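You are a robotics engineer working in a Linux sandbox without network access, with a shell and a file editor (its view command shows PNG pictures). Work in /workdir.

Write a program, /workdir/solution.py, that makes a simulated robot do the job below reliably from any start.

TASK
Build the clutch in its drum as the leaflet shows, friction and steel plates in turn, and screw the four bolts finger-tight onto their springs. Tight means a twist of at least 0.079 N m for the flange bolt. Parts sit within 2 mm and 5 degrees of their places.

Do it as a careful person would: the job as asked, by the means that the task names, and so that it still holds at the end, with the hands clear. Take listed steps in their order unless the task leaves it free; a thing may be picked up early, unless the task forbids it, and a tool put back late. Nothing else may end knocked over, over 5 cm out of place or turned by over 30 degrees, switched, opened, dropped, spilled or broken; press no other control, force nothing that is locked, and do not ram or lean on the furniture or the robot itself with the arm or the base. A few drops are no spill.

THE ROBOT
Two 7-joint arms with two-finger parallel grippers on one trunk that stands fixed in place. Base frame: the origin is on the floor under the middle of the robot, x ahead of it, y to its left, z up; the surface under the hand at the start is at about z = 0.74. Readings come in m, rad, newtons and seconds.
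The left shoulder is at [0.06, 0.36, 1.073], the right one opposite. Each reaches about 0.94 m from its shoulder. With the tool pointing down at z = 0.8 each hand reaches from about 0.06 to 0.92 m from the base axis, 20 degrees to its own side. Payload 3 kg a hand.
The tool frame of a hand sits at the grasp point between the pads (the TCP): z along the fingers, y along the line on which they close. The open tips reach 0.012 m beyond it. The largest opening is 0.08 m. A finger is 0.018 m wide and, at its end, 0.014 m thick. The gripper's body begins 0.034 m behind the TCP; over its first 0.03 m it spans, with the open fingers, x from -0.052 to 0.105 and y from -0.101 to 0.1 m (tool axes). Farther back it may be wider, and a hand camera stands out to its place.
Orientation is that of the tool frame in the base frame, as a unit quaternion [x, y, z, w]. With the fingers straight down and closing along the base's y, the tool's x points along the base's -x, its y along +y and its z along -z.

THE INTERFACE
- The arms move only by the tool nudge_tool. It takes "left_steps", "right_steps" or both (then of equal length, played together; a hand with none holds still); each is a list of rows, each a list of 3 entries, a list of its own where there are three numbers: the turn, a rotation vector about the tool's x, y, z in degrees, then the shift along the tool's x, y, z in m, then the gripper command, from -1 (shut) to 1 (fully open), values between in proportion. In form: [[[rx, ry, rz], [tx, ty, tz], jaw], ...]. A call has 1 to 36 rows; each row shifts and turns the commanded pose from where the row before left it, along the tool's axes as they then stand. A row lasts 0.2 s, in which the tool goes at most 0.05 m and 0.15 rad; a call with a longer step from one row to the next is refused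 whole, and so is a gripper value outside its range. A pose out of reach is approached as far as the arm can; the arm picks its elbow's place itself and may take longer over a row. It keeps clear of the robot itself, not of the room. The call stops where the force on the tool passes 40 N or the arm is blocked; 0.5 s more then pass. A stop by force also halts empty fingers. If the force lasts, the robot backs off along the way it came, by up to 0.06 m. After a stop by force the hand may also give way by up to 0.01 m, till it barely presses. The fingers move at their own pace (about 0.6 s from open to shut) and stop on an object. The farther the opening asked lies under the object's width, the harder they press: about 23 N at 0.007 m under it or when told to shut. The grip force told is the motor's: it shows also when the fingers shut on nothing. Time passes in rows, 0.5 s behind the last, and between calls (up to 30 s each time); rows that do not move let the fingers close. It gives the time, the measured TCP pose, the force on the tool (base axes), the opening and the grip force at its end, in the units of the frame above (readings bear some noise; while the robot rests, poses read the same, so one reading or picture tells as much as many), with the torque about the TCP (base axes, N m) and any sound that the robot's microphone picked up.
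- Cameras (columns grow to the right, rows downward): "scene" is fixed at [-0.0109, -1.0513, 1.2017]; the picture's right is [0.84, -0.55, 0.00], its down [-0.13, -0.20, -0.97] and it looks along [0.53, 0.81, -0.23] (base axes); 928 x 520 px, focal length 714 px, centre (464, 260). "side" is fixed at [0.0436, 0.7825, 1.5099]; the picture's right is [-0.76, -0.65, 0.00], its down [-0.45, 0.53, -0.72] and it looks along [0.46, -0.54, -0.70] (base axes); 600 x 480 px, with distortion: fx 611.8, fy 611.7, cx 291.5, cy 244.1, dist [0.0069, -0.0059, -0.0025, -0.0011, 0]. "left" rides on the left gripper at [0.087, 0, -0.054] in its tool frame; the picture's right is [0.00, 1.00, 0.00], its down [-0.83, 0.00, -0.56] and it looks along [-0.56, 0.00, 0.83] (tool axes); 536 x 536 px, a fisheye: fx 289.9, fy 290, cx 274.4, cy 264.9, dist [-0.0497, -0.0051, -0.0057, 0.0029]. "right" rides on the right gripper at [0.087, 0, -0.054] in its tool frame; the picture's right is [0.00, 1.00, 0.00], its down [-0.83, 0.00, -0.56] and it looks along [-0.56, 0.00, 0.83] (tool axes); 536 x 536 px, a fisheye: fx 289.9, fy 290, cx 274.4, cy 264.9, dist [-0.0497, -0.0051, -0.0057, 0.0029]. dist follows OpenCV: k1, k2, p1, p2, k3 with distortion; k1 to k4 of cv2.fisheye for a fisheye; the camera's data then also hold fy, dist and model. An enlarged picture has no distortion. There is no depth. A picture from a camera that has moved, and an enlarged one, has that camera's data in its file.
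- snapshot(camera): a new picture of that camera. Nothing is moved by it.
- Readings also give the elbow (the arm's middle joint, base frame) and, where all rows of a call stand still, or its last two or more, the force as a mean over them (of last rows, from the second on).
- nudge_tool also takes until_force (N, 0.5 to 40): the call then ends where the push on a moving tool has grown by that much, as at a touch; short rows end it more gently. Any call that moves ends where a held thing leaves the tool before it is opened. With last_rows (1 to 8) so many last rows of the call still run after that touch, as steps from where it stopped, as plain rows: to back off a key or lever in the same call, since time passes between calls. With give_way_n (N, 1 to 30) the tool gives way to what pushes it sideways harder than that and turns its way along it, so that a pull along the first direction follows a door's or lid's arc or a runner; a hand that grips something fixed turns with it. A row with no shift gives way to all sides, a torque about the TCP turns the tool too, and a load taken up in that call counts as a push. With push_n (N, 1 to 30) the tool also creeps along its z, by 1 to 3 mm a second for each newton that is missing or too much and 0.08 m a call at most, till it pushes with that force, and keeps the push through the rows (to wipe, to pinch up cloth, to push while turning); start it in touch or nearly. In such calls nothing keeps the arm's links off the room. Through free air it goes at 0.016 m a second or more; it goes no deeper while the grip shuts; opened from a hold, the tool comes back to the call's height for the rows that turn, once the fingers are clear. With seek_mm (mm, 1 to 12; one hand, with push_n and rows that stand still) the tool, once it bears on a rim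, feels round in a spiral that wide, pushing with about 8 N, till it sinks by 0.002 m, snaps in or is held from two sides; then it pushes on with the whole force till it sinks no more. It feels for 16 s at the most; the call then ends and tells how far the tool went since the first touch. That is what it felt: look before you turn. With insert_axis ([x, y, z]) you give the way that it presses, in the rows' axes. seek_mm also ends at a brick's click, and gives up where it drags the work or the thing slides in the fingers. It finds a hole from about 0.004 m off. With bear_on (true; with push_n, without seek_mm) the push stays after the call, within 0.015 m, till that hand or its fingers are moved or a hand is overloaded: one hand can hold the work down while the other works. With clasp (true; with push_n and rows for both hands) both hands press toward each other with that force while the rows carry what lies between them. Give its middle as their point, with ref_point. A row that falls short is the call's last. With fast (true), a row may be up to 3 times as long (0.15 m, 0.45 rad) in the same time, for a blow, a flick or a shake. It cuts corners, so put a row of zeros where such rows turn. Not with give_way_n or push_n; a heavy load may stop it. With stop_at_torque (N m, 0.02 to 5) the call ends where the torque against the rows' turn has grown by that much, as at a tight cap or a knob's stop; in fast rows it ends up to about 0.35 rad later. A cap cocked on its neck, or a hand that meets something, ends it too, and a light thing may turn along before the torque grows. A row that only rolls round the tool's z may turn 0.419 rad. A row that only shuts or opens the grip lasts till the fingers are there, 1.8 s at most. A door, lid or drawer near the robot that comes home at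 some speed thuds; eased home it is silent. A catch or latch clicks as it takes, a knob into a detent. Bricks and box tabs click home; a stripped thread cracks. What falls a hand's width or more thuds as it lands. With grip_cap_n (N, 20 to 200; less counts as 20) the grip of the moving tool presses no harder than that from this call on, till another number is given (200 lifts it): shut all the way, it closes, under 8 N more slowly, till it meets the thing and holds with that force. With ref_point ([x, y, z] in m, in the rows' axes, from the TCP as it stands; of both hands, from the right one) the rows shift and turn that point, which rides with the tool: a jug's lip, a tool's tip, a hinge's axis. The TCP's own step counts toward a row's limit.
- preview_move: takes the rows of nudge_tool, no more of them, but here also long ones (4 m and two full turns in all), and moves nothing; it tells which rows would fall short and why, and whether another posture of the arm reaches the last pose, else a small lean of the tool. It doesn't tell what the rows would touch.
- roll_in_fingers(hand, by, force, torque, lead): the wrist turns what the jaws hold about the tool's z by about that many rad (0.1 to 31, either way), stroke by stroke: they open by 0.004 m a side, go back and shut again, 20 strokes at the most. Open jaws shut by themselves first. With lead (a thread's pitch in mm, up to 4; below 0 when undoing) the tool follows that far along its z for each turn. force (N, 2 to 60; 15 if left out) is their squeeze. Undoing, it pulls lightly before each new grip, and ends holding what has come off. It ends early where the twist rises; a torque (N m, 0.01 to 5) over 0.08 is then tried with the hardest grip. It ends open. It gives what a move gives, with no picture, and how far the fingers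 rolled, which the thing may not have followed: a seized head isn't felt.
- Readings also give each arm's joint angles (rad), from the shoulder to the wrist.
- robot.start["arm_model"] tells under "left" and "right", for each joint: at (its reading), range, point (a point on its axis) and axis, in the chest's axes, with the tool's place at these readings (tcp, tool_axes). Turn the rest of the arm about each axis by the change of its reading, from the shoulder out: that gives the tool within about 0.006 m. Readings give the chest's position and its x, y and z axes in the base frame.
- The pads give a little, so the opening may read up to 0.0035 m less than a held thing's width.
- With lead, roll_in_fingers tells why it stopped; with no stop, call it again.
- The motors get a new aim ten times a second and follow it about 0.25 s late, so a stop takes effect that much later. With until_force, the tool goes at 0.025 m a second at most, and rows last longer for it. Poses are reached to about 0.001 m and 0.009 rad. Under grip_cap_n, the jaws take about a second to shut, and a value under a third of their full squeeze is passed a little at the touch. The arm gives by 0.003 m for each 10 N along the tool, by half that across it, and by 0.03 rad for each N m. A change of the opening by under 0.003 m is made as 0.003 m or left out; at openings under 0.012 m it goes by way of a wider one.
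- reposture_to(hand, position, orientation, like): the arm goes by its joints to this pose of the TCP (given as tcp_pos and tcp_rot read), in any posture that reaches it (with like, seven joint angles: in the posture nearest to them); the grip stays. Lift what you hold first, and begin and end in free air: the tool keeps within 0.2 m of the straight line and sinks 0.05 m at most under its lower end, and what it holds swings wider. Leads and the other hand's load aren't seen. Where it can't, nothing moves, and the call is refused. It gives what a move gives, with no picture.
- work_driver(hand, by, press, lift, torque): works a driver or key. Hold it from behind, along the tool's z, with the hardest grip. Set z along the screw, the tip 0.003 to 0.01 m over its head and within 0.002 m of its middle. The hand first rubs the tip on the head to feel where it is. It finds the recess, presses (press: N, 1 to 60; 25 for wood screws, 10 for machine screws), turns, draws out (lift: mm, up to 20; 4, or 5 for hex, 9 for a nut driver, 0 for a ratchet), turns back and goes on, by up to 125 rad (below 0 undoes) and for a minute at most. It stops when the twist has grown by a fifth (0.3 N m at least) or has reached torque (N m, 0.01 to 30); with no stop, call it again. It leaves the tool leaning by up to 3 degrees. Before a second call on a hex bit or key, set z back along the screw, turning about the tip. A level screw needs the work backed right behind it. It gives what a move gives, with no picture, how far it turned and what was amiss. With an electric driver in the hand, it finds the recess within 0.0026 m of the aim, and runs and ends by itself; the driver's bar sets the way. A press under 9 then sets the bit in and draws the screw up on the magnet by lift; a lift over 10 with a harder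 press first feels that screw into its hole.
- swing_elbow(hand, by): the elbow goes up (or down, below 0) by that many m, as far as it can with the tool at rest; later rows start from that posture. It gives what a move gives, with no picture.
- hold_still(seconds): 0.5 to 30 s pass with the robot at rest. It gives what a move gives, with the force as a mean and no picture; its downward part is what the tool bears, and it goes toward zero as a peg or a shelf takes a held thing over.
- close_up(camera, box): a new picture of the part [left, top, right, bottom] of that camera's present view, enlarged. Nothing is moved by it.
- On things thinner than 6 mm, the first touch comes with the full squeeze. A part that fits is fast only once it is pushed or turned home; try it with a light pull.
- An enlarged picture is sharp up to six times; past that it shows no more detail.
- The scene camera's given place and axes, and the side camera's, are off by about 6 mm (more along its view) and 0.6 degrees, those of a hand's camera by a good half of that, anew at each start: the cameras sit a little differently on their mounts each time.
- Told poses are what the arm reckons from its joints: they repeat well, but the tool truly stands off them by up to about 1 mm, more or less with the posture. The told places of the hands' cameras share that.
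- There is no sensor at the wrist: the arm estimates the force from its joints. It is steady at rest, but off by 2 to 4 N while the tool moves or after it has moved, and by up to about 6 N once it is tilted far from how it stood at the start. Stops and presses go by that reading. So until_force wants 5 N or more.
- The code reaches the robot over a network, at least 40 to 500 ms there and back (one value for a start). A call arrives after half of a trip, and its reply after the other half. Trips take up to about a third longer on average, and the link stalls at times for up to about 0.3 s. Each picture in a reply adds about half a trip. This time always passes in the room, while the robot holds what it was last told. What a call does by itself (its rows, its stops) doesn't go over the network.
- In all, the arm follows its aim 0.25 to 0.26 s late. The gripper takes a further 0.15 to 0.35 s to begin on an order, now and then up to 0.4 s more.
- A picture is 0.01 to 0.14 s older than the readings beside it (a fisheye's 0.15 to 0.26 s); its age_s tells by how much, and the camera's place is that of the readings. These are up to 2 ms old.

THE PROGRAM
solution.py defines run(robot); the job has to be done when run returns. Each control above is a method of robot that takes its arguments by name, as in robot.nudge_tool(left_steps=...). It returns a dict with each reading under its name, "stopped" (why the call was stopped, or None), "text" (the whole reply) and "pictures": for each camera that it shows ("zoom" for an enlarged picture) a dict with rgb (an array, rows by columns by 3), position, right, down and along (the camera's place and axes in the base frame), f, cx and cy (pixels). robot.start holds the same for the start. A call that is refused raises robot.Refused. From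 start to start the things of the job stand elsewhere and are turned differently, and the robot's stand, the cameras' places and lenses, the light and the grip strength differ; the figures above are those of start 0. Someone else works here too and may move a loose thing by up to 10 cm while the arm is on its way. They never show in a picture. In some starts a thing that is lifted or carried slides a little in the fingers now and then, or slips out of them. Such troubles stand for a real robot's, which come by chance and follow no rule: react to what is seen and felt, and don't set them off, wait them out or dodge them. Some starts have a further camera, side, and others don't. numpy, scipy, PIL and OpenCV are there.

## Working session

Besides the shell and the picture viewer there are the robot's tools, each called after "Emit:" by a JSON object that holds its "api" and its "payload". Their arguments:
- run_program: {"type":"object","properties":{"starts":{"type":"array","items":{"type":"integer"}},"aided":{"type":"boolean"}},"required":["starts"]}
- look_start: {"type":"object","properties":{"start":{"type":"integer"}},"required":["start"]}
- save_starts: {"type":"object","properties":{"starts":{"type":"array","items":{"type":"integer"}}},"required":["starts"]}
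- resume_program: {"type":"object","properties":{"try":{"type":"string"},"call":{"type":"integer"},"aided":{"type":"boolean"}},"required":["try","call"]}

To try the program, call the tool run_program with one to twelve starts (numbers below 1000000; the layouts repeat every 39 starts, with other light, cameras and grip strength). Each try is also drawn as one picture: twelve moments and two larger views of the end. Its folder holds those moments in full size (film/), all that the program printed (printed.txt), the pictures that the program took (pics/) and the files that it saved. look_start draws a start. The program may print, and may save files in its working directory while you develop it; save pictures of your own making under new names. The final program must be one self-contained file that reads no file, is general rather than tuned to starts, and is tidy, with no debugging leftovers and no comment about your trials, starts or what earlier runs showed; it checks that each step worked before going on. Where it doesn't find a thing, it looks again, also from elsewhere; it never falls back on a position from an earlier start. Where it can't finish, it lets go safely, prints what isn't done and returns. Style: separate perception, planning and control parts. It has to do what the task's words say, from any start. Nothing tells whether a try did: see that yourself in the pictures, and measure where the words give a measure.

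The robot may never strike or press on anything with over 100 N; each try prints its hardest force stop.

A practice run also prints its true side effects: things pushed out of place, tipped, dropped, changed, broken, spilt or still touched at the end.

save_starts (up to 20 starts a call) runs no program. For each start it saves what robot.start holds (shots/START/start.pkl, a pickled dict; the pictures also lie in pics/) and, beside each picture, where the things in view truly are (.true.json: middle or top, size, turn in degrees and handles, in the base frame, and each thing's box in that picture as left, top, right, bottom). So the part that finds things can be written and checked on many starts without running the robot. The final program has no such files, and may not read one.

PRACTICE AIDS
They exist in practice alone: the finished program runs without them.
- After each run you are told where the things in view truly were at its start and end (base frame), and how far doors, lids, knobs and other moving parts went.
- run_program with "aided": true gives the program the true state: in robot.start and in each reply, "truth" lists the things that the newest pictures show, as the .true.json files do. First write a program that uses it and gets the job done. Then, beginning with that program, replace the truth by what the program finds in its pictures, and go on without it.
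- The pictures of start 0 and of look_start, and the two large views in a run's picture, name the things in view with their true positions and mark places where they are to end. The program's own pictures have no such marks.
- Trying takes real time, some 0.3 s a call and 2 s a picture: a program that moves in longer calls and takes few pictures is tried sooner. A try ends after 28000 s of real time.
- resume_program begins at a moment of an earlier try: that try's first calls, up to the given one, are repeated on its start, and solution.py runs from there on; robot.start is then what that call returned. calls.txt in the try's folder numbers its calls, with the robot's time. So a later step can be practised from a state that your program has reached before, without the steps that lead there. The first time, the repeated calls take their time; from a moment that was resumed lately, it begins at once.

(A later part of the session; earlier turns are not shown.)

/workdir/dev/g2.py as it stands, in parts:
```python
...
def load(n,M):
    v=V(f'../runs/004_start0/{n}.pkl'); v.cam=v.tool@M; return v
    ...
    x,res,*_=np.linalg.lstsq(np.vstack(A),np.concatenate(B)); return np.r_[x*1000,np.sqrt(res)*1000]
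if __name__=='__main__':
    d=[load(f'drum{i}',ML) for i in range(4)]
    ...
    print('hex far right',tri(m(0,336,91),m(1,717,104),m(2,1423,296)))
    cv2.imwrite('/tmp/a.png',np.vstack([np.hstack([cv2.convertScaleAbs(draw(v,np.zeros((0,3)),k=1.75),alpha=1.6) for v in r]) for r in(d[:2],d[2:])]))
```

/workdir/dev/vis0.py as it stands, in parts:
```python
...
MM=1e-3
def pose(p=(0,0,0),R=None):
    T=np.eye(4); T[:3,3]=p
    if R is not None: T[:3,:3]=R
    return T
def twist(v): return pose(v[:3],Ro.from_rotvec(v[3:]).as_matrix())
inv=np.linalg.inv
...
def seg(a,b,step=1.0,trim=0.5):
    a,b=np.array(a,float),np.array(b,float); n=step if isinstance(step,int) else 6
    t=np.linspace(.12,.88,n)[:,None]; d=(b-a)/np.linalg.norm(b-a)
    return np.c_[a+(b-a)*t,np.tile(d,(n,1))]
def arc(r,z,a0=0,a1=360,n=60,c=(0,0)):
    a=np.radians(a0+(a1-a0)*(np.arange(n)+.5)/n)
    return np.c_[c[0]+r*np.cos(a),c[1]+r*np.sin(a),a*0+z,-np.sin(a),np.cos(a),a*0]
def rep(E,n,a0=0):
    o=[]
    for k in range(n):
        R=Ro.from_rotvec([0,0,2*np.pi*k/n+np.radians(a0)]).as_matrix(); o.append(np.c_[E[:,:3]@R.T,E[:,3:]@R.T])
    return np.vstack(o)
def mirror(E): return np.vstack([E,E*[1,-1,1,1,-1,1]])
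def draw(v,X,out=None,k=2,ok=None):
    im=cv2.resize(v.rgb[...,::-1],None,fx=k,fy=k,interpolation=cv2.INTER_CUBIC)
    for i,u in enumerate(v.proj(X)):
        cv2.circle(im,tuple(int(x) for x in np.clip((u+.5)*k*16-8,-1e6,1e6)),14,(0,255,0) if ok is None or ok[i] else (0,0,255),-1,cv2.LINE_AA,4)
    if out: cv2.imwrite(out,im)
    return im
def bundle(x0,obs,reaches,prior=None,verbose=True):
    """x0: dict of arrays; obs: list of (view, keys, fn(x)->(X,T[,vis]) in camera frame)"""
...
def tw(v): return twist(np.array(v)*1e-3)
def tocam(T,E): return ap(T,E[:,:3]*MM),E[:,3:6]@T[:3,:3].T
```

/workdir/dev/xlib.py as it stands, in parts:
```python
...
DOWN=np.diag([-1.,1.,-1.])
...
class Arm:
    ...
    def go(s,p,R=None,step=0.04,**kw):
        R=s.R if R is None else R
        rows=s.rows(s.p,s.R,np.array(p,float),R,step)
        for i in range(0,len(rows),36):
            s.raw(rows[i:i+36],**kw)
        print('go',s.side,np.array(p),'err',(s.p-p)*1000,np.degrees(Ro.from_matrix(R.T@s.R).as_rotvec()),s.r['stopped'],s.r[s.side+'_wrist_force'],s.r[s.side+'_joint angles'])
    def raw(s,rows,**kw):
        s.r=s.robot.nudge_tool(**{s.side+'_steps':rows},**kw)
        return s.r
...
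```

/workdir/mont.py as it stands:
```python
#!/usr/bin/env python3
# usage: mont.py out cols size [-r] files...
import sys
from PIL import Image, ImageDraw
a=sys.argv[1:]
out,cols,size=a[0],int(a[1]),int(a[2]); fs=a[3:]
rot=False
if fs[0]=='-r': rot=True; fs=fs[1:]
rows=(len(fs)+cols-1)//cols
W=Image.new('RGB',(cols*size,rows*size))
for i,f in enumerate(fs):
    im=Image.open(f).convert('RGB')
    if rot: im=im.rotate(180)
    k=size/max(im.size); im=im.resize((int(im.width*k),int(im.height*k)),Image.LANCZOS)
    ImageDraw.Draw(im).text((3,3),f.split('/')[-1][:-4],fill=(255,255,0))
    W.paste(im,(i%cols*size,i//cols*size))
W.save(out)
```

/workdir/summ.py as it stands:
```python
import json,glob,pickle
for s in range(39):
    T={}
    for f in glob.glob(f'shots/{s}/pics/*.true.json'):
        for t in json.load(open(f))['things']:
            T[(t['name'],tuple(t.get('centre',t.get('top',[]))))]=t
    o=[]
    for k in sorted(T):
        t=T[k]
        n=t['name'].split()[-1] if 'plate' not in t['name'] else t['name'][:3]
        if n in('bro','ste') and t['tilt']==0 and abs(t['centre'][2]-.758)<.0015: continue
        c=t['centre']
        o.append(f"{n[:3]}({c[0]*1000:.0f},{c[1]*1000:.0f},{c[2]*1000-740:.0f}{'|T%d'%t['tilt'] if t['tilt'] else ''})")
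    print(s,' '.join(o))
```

```bash
cd /workdir/dev && cat > g4.py <<'E'
from g2 import *
import sys
def hides(tubes,P,eye,m=.3):
    D=eye-P; out=np.zeros(len(P),bool)
    for cx,cy,ri,ro,z0,z1 in tubes:
        ta,tb=(z0+m-P[:,2])/D[:,2],(z1-m-P[:,2])/D[:,2]
        t0,t1=np.clip(np.minimum(ta,tb),0,1),np.clip(np.maximum(ta,tb),0,1)
        Q=P[:,:2]-(cx,cy); d=D[:,:2]; r=lambda t:np.linalg.norm(Q+d*t[:,None],axis=1)
        tm=np.clip(-(Q*d).sum(1)/(d*d).sum(1),t0,t1)
        out|=(t1>t0)&(r(tm)<ro-m)&(np.maximum(r(t0),r(t1))>ri+m)
    return out
def barrel(cx,cy,r,z0,z1,eye,n=8):
    d=eye[:2]-(cx,cy); a=np.arctan2(d[1],d[0]); b=np.arccos(min(1,r/np.hypot(*d)))
    return np.vstack([seg((cx+r*np.cos(t),cy+r*np.sin(t),z0),(cx+r*np.cos(t),cy+r*np.sin(t),z1),n) for t in(a-b,a+b)])
def poly(pts,n): return np.vstack([seg(a,b,n) for a,b in zip(pts,pts[1:])])
pol=lambda r,a,z:(r*np.cos(np.radians(a)),r*np.sin(np.radians(a)),z)
def drum(g,eye):
    xo,w,Ro,xi,Ri,wt,xt,Rt,zf,zc,zt,hx,hr,hz,sw,sc,st,sz,b,gr,gz=g
    f=np.vstack([poly([pol(Ro,22.5,zt),(xo-.3,wt,zt),(xt,wt,zt),pol(Rt,22.5,zt)],5),seg((xo,w,zf),(xo,w,zc),8),seg((xi,w,zf),(xi,w,zc),8),seg((xi,w,zc),pol(Ri,22.5,zc),4),seg((xi,w,zf),pol(Ri,22.5,zf),4)])
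    hexa=poly([np.add(pol(hr,a,hz),(hx,hx,0)) for a in range(0,361,60)],3)
    hexa=np.vstack([hexa-[2*hx*i,2*hx*j,0,0,0,0] for i in(0,1) for j in(0,1)])
    sh=np.vstack([seg((sw,-sw,sc),(sw,sw,sc),5),seg((st,-st,sz),(st,st,sz),5),seg((b,-b,8),(b,b,8),20)])
    E=np.vstack([rep(mirror(f),8),hexa,rep(sh,4)])
    return E,[(0,0,57,61,0,64),(0,0,0,70,8,24),(0,0,0,7,0,47)]
def hub(g,eye):
    R,zf,wi,wo,zw,so,sw,zs,tw_,tr,pr,po,pt,pi,pj,zp,br,bz,hr=g
    p=pr/2**.5
    sp=np.vstack([seg((so,-sw,zs),(so,sw,zs),3),seg((so,-sw,zf),(so,sw,zf),3),seg((tr,-tw_,zw),(tr,tw_,zw),2),mirror(np.vstack([seg((so,sw,zf),(so,sw,zs),4),seg((so,sw,zs),(tr,tw_,zw),2)]))])
    E=[arc(R,zf,n=80),arc(wi,zw),rep(arc(wo,zw,-6,6,3),12,PH+15),rep(sp,12,PH),rep(np.vstack([arc(pi,zp,n=12,c=(p,p)),arc(pj,zp-.8,n=12,c=(p,p))]),4),arc(br-.7,bz,n=24),arc(hr,bz,n=16),barrel(0,0,br,4,bz,eye)]
    T=[(0,0,wi,wo,0,zw),(0,0,4,br,0,bz)]
    for i in(-p,p):
        for j in(-p,p): E.append(barrel(i,j,po,20,zp,eye)); T.append((i,j,4,po,0,zp))
    return np.vstack(E),T
def press(g,eye):
    R,zt,pr,hr,br,bt,bz,ci=g; p=pr/2**.5
    return np.vstack([arc(R,zt),arc(R,0),rep(arc(hr,zt,n=16,c=(p,p)),4),arc(bt,bz,n=24),arc(ci,bz,n=16),barrel(0,0,br,zt,bz,eye)]),[(0,0,0,R,0,zt),(0,0,0,br,0,bz)]
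def fit(fn,g,views,T0,name,p0=None):
    x={'g':g,'p':np.zeros(6)}; obs=[]; pr={'g':.05,'p':p0 or [.01,.01,1e4,1e4,1e4,.001]}
    for i,v in enumerate(views):
        x[f'v{i}']=np.zeros(6); pr[f'v{i}']=[30,30,30,10,10,10]
        def f(x,v=v,i=i):
            T=inv(v.cam)@T0@tw(x['p'])@tw(x[f'v{i}']); eye=inv(T)[:3,3]*1000; E,tubes=fn(x['g'],eye)
            return *tocam(T,E),~hides(tubes,E[:,:3],eye)
        obs.append((v,['g','p',f'v{i}'],f))
    x=bundle(x,obs,[10,8,6,5],dict(pr,g=1e4),0); x=bundle(x,obs,[5,5,4,4,3,3,2,2,2],pr)
    print(name,x['g'],x['p'],[x[f'v{i}'][:3] for i in range(len(views))])
    return [cv2.convertScaleAbs(draw(o[0],o[2](x)[0][o[2](x)[2]],k=1.5),alpha=1.4) for o in obs]
def P0(x,y,z,a): return twist(np.r_[x*MM,y*MM,z*MM,0,0,np.radians(a)])
if __name__=='__main__':
    PH=15
    a=fit(drum,[62.3,7,62.7,56,56.6,8.7,57.7,58.5,33,61,65,73,6.9,14,7,47,5,50,84.5,72,24],[load(f'drum{i}',ML) for i in range(4)],P0(748.5,150.75,740,-.6),'drum')
    b=fit(hub,[54,4,35,39.7,26.5,42.3,4.6,22.5,2.6,40.3,27,5.2,4.6,3.8,3.1,47,13,24,4.4],[load(f'hub{i}',ML) for i in range(6)],P0(581.5,235.3,740,-86),'hub')
    H=np.array([[816.42,-254.97,760.2],[847.56,-233.99,757.92],[868.57,-265.44,754.2],[837.25,-286.43,757.48]])
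    ex=H[0]+H[1]-H[2]-H[3]; ex/=np.linalg.norm(ex); ez=np.cross(H[1]-H[3],H[0]-H[2]); ez/=np.linalg.norm(ez); ex-=ez*(ex@ez)
    c=fit(press,[54,10.5,27,5.9,11,10.3,23,4.9],[load(f'pp{i}',MR) for i in range(4)],pose((H.mean(0)-10.5*ez)*MM,np.c_[ex,np.cross(ez,ex),ez]),'press',[.001]*6)
    cv2.imwrite('/tmp/a.png',np.vstack([np.hstack([a[1],b[4]]),np.hstack([b[3],c[1]])]))
E
python3 g4.py
```

```text
median res [0.19 0.2  0.25 0.27]
drum [62.6   6.76 63.07 56.02 56.4   8.76 57.84 58.47 33.73 61.51 65.28 72.78  6.39 12.77  7.01 46.42  5.05 49.44 83.93 72.   24.  ] [-0.38 -0.17  0.02  0.   -0.    0.92] [array([0.59, 0.84, 0.76]), array([-0.25, -0.38,  1.03]), array([0.44, 0.07, 1.93]), array([-0.78, -0.53,  1.31])]
median res [0.44 0.91 0.25 0.25 0.32 0.25]
hub [53.79  4.43 34.83 39.89 26.3  42.68  5.   22.97  2.58 40.74 26.96  5.2   4.6   3.69  2.87 47.13 13.76 24.04  4.25] [ -0.84   0.29   0.     0.     0.   -17.69] [array([-0.9 ,  0.66,  0.02]), array([-0.44,  0.59,  0.14]), array([ 0.65, -0.58,  0.29]), array([-0.46,  0.33,  0.25]), array([ 0.76, -0.72,  0.51]), array([ 0.39, -0.28,  0.03])]
median res [0.13 0.26 0.25 0.2 ]
press [53.99  9.54 27.02  5.54 11.43 10.65 22.38  4.49] [-0.6  -0.77 -0.31 10.4  -5.29 -5.75] [array([-0.05, -0.05, -0.74]), array([ 0.75, -0.35,  0.36]), array([-0.44,  0.54,  0.28]), array([-0.27, -0.15,  0.1 ])]
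```

View /tmp/a.png

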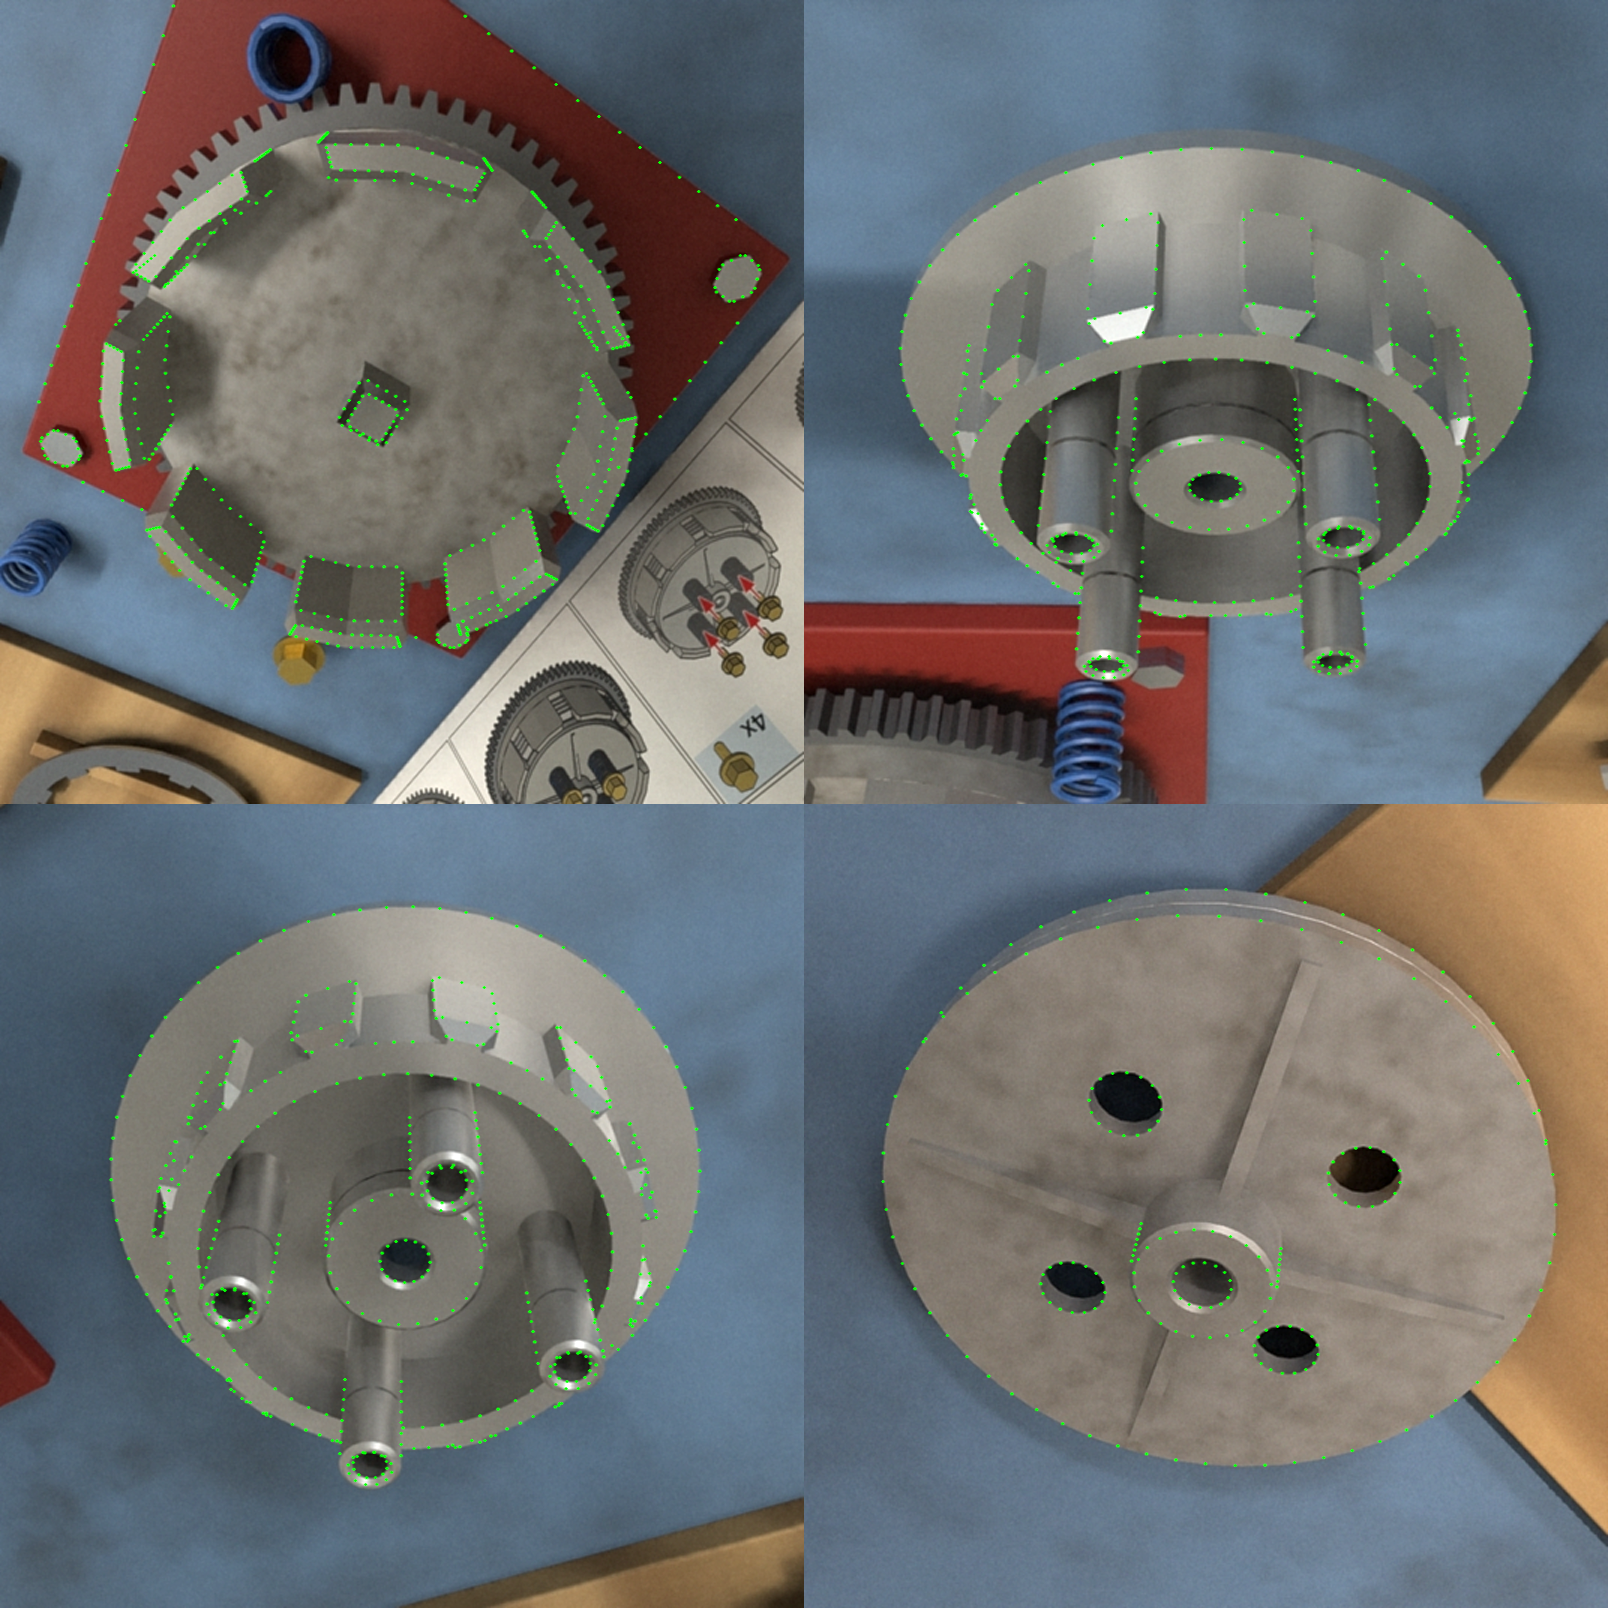

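```bash
cd /workdir && cat > dev/x3.py <<'E'
import builtins
LOG=open('log.txt','w')
def print(*a): builtins.print(*a,file=LOG,flush=True)
def run(robot):
    A=Arm(robot,'left'); rng=np.random.default_rng(0)
    A.go([0.72,0.17,0.90],DOWN)
    Z=[[0,0,0],[0,0,0],1]
    A.raw([Z]*3); p0=A.p; R0=A.R; c=np.zeros(3)
    def step(tag,d,n=1,z=2,**kw):
        nonlocal c
        d=np.array(d,float)*1e-3; c=c+d
        A.raw([[[0,0,0],list(map(float,DOWN@d/n)),1]]*n+[Z]*z,**kw)
        print(tag,(d*1000).round(1),'err',((A.p-p0-c)*1000).round(1),(Ro.from_matrix(A.R@R0.T).as_rotvec()*1000).round(0),A.r['left_wrist_force'],A.r['time'])
    for i in range(6): step('down5',[0,0,-5])
    step('up',[0,0,30],z=0); step('still',[0,0,0],z=0); step('still',[0,0,0],z=0)
    for i in range(6): step('down5 lat',[*rng.normal(size=2)*.6,-5])
    step('up',[0,0,30])
    for i in range(4): step('slow',[0,0,-5],n=10)
    for i in range(3): step('until',[0,0,-3],n=3,until_force=8)
    for i in range(3): step('up',[0,0,20]); step('down',[0,0,-20],n=2)
    for i in range(10): step('x',[.25,0,0],z=0)
    for i in range(10): step('y',[0,.25,0],z=0)
    for i in range(4): step('y',[0,-1,0],z=0)
    for k in range(4):
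        rows=[]; prev=np.zeros(3)
        for j in range(12):
            a=(11-j)/11*.002*np.array([np.cos(j*2.1),np.sin(j*2.1),np.cos(j*3.14)*.7]); rows.append([[0,0,0],list(map(float,a-prev)),1]); prev=a
        step('pre',rng.normal(size=3)*5); A.raw(rows); step('dither',[0,0,0],z=0)
    r=robot.preview_move(left_steps=[[[0,0,0],[-.2,0,0],1]]); print(r)
E
cat dev/xlib.py dev/x3.py > solution.py
```

```text
(no output)
```

Emit:
{"api": "run_program", "payload": {"starts": [0]}}

```text
start 0: the program ran to its end; ended at 97 s after 68 calls; force stops 0; side effects: none; picture: runs/006_start0/film.png
truly, at the start (base frame, m): splined hub middle [0.581, 0.235, 0.763], turned -86.0 degrees; brown friction plate middle [0.547, 0.416, 0.758], turned -97.0 degrees; steel plate middle [0.606, -0.085, 0.758], turned -85.0 degrees; brown friction plate middle [0.566, 0.562, 0.758], turned -83.0 degrees; steel plate middle [0.606, -0.225, 0.758], turned -75.0 degrees; brown friction plate middle [0.697, 0.396, 0.758], turned -69.0 degrees; steel plate middle [0.758, -0.085, 0.758], turned -65.0 degrees; brown friction plate middle [0.716, 0.543, 0.758], turned -55.0 degrees; webbed pressure plate middle [0.843, -0.26, 0.758], turned -146.0 degrees; lifter pin middle [0.503, -0.114, 0.753], turned 84.0 degrees; blue spring middle [0.693, 0.206, 0.761], turned 157.0 degrees; blue spring middle [0.425, 0.083, 0.753], turned 82.0 degrees; blue spring middle [0.678, 0.032, 0.753], turned -164.0 degrees; blue spring middle [0.459, 0.087, 0.753], turned -3.0 degrees; flange bolt middle [0.774, 0.044, 0.754], turned 100.0 degrees; flange bolt middle [0.721, 0.073, 0.762], turned 90.0 degrees
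truly, at the end (base frame, m): splined hub middle [0.581, 0.235, 0.763], turned -86.0 degrees; brown friction plate middle [0.547, 0.416, 0.758], turned -97.0 degrees; steel plate middle [0.606, -0.085, 0.758], turned -85.0 degrees; brown friction plate middle [0.566, 0.562, 0.758], turned -83.0 degrees; steel plate middle [0.606, -0.225, 0.758], turned -75.0 degrees; brown friction plate middle [0.697, 0.396, 0.758], turned -69.0 degrees; steel plate middle [0.758, -0.085, 0.758], turned -65.0 degrees; brown friction plate middle [0.716, 0.543, 0.758], turned -55.0 degrees; webbed pressure plate middle [0.843, -0.26, 0.758], turned -146.0 degrees; lifter pin middle [0.503, -0.114, 0.753], turned 84.0 degrees; blue spring middle [0.693, 0.206, 0.761], turned 157.0 degrees; blue spring middle [0.425, 0.083, 0.753], turned 82.0 degrees; blue spring middle [0.678, 0.032, 0.753], turned -164.0 degrees; blue spring middle [0.459, 0.087, 0.753], turned -3.0 degrees; flange bolt middle [0.774, 0.044, 0.754], turned 100.0 degrees; flange bolt middle [0.721, 0.073, 0.762], turned 90.0 degrees
```

```bash
cd /workdir; cat runs/006_start0/log.txt | tr -s ' '
```

```text
go left [0.72 0.17 0.9 ] err [-0.6 -0.4 0. ] [-0.2292 0.2292 0.1146] None [0.5, -0.3, 0.1] [0.216, 0.611, 0.077, 1.641, -0.059, 0.895, 0.316]
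down5 [ 0. 0. -5.] err [0.3 0. 0.1] [0. 0. 0.] [-0.1, -0.7, 0.3] 4.6
down5 [ 0. 0. -5.] err [ 0.2 0. -0.1] [0. 0. 0.] [-0.5, -0.4, 1.3] 6.0
down5 [ 0. 0. -5.] err [ 0.2 0. -0.2] [0. 0. 0.] [0.5, 0.0, 1.4] 7.3
down5 [ 0. 0. -5.] err [ 0.5 -0.1 -0.1] [0. 0. 0.] [0.0, 0.5, 1.2] 8.7
down5 [ 0. 0. -5.] err [ 0.3 -0.2 0.1] [0. 0. 0.] [-0.1, -1.0, 1.1] 10.1
down5 [ 0. 0. -5.] err [ 0.6 -0.1 0.1] [0. 0. 0.] [0.0, 0.0, 1.5] 11.5
up [ 0. 0. 30.] err [ 0.5 -0.2 0.7] [-2. -0. 2.] [0.0, -0.6, 0.0] 12.6
still [0. 0. 0.] err [ 0.3 -0.3 0.1] [0. 0. 0.] [0.1, -0.4, -0.4] 13.6
still [0. 0. 0.] err [ 0.3 -0.3 0.1] [0. 0. 0.] [-0.1, -0.3, -0.3] 14.5
down5 lat [ 0.1 -0.1 -5. ] err [ 0.5 -0.1 0.2] [0. 0. 0.] [0.4, -0.2, 1.5] 15.9
down5 lat [ 0.4 0.1 -5. ] err [ 0.2 -0.2 -0. ] [0. 0. 0.] [-0.2, -0.1, -0.6] 17.3
down5 lat [-0.3 0.2 -5. ] err [ 0.6 -0.2 -0.2] [0. 0. 0.] [0.3, 0.5, 0.3] 18.6
down5 lat [ 0.8 0.6 -5. ] err [0.7 0.3 0.1] [0. 0. 0.] [-0.4, -0.7, 0.1] 20.0
down5 lat [-0.4 -0.8 -5. ] err [ 0.6 -0. 0.2] [0. 0. 0.] [0.0, -0.6, 1.6] 21.4
down5 lat [-0.4 0. -5. ] err [ 0.4 0.4 -0.3] [0. 0. 0.] [-0.5, -0.4, 1.7] 22.8
up [ 0. 0. 30.] err [0.1 0.3 0.5] [ 0. -0. 2.] [-0.9, 0.5, 0.8] 24.2
slow [ 0. 0. -5.] err [0.1 0.5 0.1] [0. 0. 0.] [-0.2, -1.0, 1.2] 27.4
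slow [ 0. 0. -5.] err [0.3 0.6 0.4] [0. 0. 0.] [0.3, -0.2, 1.2] 30.6
slow [ 0. 0. -5.] err [-0.1 -0. -0.3] [0. 0. 0.] [0.2, -0.4, 0.6] 33.7
slow [ 0. 0. -5.] err [-0.1 0.4 -0.4] [0. 0. 0.] [0.5, -1.0, 1.0] 36.9
until [ 0. 0. -3.] err [0.1 0.1 0.1] [0. 0. 0.] [-0.2, -1.6, 0.9] 38.7
until [ 0. 0. -3.] err [ 0.4 0.4 -0.2] [0. 0. 0.] [0.1, -1.2, 1.6] 40.6
until [ 0. 0. -3.] err [ 0.4 0.4 -0.1] [0. 0. 0.] [-0.5, -2.0, 1.6] 42.4
up [ 0. 0. 20.] err [ 0.4 0.1 -0. ] [0. 0. 0.] [0.6, -0.8, 0.6] 43.8
down [ 0. 0. -20.] err [0.2 0.2 0.2] [0. 0. 0.] [0.5, -1.0, 0.8] 45.4
up [ 0. 0. 20.] err [0.2 0.2 0.3] [0. 0. 0.] [-0.1, -1.3, -0.3] 46.7
down [ 0. 0. -20.] err [ 0.5 0.1 -0.2] [0. 0. 0.] [0.1, 0.1, -0.1] 48.3
up [ 0. 0. 20.] err [ 0.6 -0. 0.1] [0. 0. 0.] [-0.1, 0.3, 0.3] 49.7
down [ 0. 0. -20.] err [ 0.5 -0. 0.2] [0. 0. 0.] [-0.8, 0.1, 2.2] 51.2
x [0.2 0. 0. ] err [ 0.2 -0. 0.3] [0. 0. 0.] [-1.0, 0.1, 2.2] 52.2
x [0.2 0. 0. ] err [-0. -0. 0.2] [0. 0. 0.] [-1.0, 0.0, 2.1] 53.2
x [0.2 0. 0. ] err [-0.3 -0. 0.3] [0. 0. 0.] [-1.0, 0.1, 2.2] 54.2
x [0.2 0. 0. ] err [-0.5 -0. 0.2] [0. 0. 0.] [-1.0, 0.1, 2.3] 55.2
x [0.2 0. 0. ] err [ 0.1 -0.4 0.2] [0. 0. 0.] [-0.5, -0.5, 2.0] 56.1
x [0.2 0. 0. ] err [-0.1 -0.3 0.4] [0. 0. 0.] [-0.5, -0.5, 2.0] 57.1
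x [0.2 0. 0. ] err [-0.4 -0.3 0.3] [0. 0. 0.] [-0.6, -0.4, 2.0] 58.1
x [0.2 0. 0. ] err [-0.6 -0.4 0.3] [0. 0. 0.] [-0.5, -0.4, 2.1] 59.1
x [0.2 0. 0. ] err [-0.3 0.4 -0. ] [0. 0. 0.] [-0.1, -0.7, 1.8] 60.1
x [0.2 0. 0. ] err [-0.5 0.3 -0. ] [0. 0. 0.] [0.0, -0.7, 1.9] 61.1
y [0. 0.2 0. ] err [-0.5 0. -0. ] [0. 0. 0.] [0.0, -0.7, 1.9] 62.0
y [0. 0.2 0. ] err [-0.5 -0.2 -0. ] [0. 0. 0.] [-0.1, -0.5, 1.9] 63.0
y [0. 0.2 0. ] err [-0.5 -0.5 -0. ] [0. 0. 0.] [0.0, -0.6, 2.0] 64.1
y [0. 0.2 0. ] err [-0.5 -0.7 -0. ] [0. 0. 0.] [0.1, -0.7, 1.9] 65.0
y [0. 0.2 0. ] err [-0. 0.1 0.2] [0. 0. 0.] [-0.5, -1.0, 1.5] 66.0
y [0. 0.2 0. ] err [-0. -0.3 0.2] [0. 0. 0.] [-0.5, -1.0, 1.3] 67.0
y [0. 0.2 0. ] err [-0. -0.5 0.2] [0. 0. 0.] [-0.5, -1.1, 1.4] 68.0
y [0. 0.2 0. ] err [-0. -0.8 0.2] [0. 0. 0.] [-0.5, -0.9, 1.4] 69.0
y [0. 0.2 0. ] err [-0. -1.1 0.2] [0. 0. 0.] [-0.5, -1.2, 1.3] 70.0
y [0. 0.2 0. ] err [-0. -1.2 0.2] [0. 0. 0.] [-0.5, -1.1, 1.3] 70.9
y [ 0. -1. 0.] err [-0. -0.3 0.2] [0. 0. 0.] [-0.5, -1.0, 1.2] 71.9
y [ 0. -1. 0.] err [-0.1 -1. 0.2] [0. 0. 0.] [-0.1, 0.2, 1.2] 72.9
y [ 0. -1. 0.] err [-0.5 -0.9 0.3] [0. 0. 0.] [-1.3, 1.0, 1.0] 73.8
y [ 0. -1. 0.] err [-0.4 -1.4 0.1] [0. 0. 0.] [-1.5, 0.8, 0.9] 74.8
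pre [-11.6 -1.1 -6.2] err [-0.4 -0.6 -0.1] [0. 0. 0.] [0.3, 0.0, 0.5] 76.2
dither [0. 0. 0.] err [-0.4 -0.5 0.1] [0. 0. 0.] [-0.5, -0.9, 0.1] 80.3
pre [-3.7 -2.7 -1.6] err [-0.2 -0.2 0.1] [0. 0. 0.] [0.5, -0.1, 0.4] 81.7
dither [0. 0. 0.] err [-0.1 -0.2 0. ] [0. 0. 0.] [0.0, 0.6, -0.3] 85.8
pre [ 2.1 5.2 -0.6] err [-0.3 -0.4 -0.5] [0. 0. 0.] [0.0, -0.8, -0.5] 87.2
dither [0. 0. 0.] err [ 0.1 -0.5 -0.3] [0. 0. 0.] [0.5, -1.1, 1.1] 91.4
pre [ 6.8 -3.3 1.8] err [-0.2 -0.2 -0.1] [0. 0. 0.] [-1.1, 0.2, 0.3] 92.8
dither [0. 0. 0.] err [-0. -0.4 0.3] [0. 0. 0.] [-0.1, 0.0, 0.4] 97.0
{'stopped': None, 'text': 'left hand would fall short: row 1 (row 1: the arm is stretched; short by 0.072 m and 0.0 rad; no clear posture reaches the last pose from here)', 'left hand would fall short': 'row 1 (row 1: the arm is stretched; short by 0.072 m and 0.0 rad; no clear posture reaches the last pose from here)', 'pictures': {}}
```

```bash
cd /workdir/dev && cat > lay.py <<'E'
from vis0 import *
def projf(c,P):
    X=(P-c['position'])@np.array([c['right'],c['down'],c['along']]).T
    r=np.hypot(X[:,0],X[:,1])+1e-12; th=np.arctan2(r,X[:,2]); k=c['dist']
    td=th*(1+k[0]*th**2+k[1]*th**4+k[2]*th**6+k[3]*th**8)
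    return np.c_[c['cx']+c['f']*td*X[:,0]/r,c['cy']+c['fy']*td*X[:,1]/r]
if __name__=='__main__':
  o=[]
  for s in range(39):
    d=pickle.load(open(f'../shots/{s}/start.pkl','rb')); c=d['pictures']['left']
    X,Y=np.mgrid[.3:1.1:.001,-.1:.5:.001]
    u=projf(c,np.c_[X.ravel(),Y.ravel(),np.full(X.size,.748)]).astype(np.float32).reshape(*X.shape,2)
    im=cv2.remap(c['rgb'],u[...,0],u[...,1],cv2.INTER_LINEAR).astype(float)
    m=((im[...,0]>2.1*im[...,1])&(im[...,0]>40)&(im[...,1]<1.35*im[...,2])).astype(np.uint8)
    n,l,st,_=cv2.connectedComponentsWithStats(m); i=1+st[1:,4].argmax(); m=l==i
    x0=np.percentile(X[m],2); mm=m&(X<x0+.03); y=(Y[mm].min()+Y[mm].max())/2; x=x0+.084
    o.append(f'{s}:({x:.3f},{y:.3f}) {np.hypot(x+.019-.06,y-.019-.36):.3f}')
  print('  '.join(o))
E
python3 lay.py
```

```text
0:(0.750,0.151) 0.745  1:(0.788,0.150) 0.781  2:(0.790,0.153) 0.782  3:(0.793,0.148) 0.787  4:(0.746,0.101) 0.758  5:(0.790,0.149) 0.784  6:(0.753,0.051) 0.784  7:(0.747,0.249) 0.718  8:(0.741,0.100) 0.754  9:(0.746,0.097) 0.759  10:(0.742,0.196) 0.725  11:(0.792,0.199) 0.772  12:(0.750,0.212) 0.729  13:(0.788,0.214) 0.765  14:(0.743,0.097) 0.757  15:(0.793,0.102) 0.802  16:(0.744,0.200) 0.725  17:(0.790,0.104) 0.798  18:(0.791,0.201) 0.771  19:(0.799,0.147) 0.793  20:(0.841,0.204) 0.819  21:(0.800,0.144) 0.795  22:(0.793,0.151) 0.786  23:(0.742,0.202) 0.723  24:(0.741,0.248) 0.712  25:(0.797,0.155) 0.788  26:(0.743,0.151) 0.738  27:(0.747,0.247) 0.718  28:(0.741,0.251) 0.712  29:(0.795,0.152) 0.788  30:(0.788,0.199) 0.768  31:(0.789,0.236) 0.762  32:(0.743,0.202) 0.724  33:(0.795,0.194) 0.776  34:(0.745,0.196) 0.728  35:(0.740,0.247) 0.711  36:(0.743,0.105) 0.754  37:(0.794,0.152) 0.787  38:(0.748,0.198) 0.730
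```

Emit:
{"api": "save_starts", "payload": {"starts": [39,43,49,1000,5003,77777]}}

```text
shots/39: start.pkl, pics/000_scene.true.json, pics/000_right.true.json, pics/000_left.true.json, pics/000_side.true.json
shots/43: start.pkl, pics/000_scene.true.json, pics/000_right.true.json, pics/000_left.true.json, pics/000_side.true.json
shots/49: start.pkl, pics/000_scene.true.json, pics/000_right.true.json, pics/000_left.true.json, pics/000_side.true.json
shots/1000: start.pkl, pics/000_scene.true.json, pics/000_right.true.json, pics/000_left.true.json, pics/000_side.true.json
shots/5003: start.pkl, pics/000_scene.true.json, pics/000_right.true.json, pics/000_left.true.json, pics/000_side.true.json
shots/77777: start.pkl, pics/000_scene.true.json, pics/000_right.true.json, pics/000_left.true.json, pics/000_side.true.json
```

```bash
cd /workdir && sed -i 's/for s in range(39):/import sys\nfor s in map(int,sys.argv[1:]):/' summ.py && python3 summ.py 39 43 49 1000 5003 77777; python3 -c "print(1000%39,5003%39,77777%39)"; python3 mont.py /tmp/a.png 4 500 shots/{10,11,13,20,26,31,1000,77777}/pics/000_left.png
```

```text
39 spr(425,83,13) spr(459,87,13) spr(678,32,13) spr(693,206,21) bol(721,73,22) bol(774,44,14) pin(503,-114,13) hub(581,235,23) web(843,-260,18|T7)
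43 spr(404,59,13) spr(423,-91,13) spr(444,172,13) spr(799,-28,13) bol(493,-58,14) bol(680,-23,14) pin(812,-17,7|T108) hub(575,175,23) web(780,-350,19|T8)
49 spr(424,35,13) spr(624,171,22) spr(681,258,21) spr(706,133,21) bol(619,46,12|T39) bol(808,147,22) pin(799,274,21) hub(528,276,23) web(780,-214,20)
1000 spr(484,83,13) spr(768,76,21) spr(776,258,13) spr(812,272,13) bol(533,90,14) bol(636,102,23) pin(534,-123,13) hub(605,234,23) web(796,-338,18|T7)
5003 spr(506,129,13) spr(743,304,13) spr(804,306,8|T90) spr(834,127,21) bol(544,403,14) bol(716,197,22) pin(697,118,10|T77) hub(617,270,23) web(782,-272,18|T8)
77777 spr(506,129,13) spr(743,304,13) spr(804,306,8|T90) spr(834,127,21) bol(544,403,14) bol(716,197,22) pin(697,118,10|T77) hub(617,270,23) web(782,-272,18|T8)
25 11 11
```

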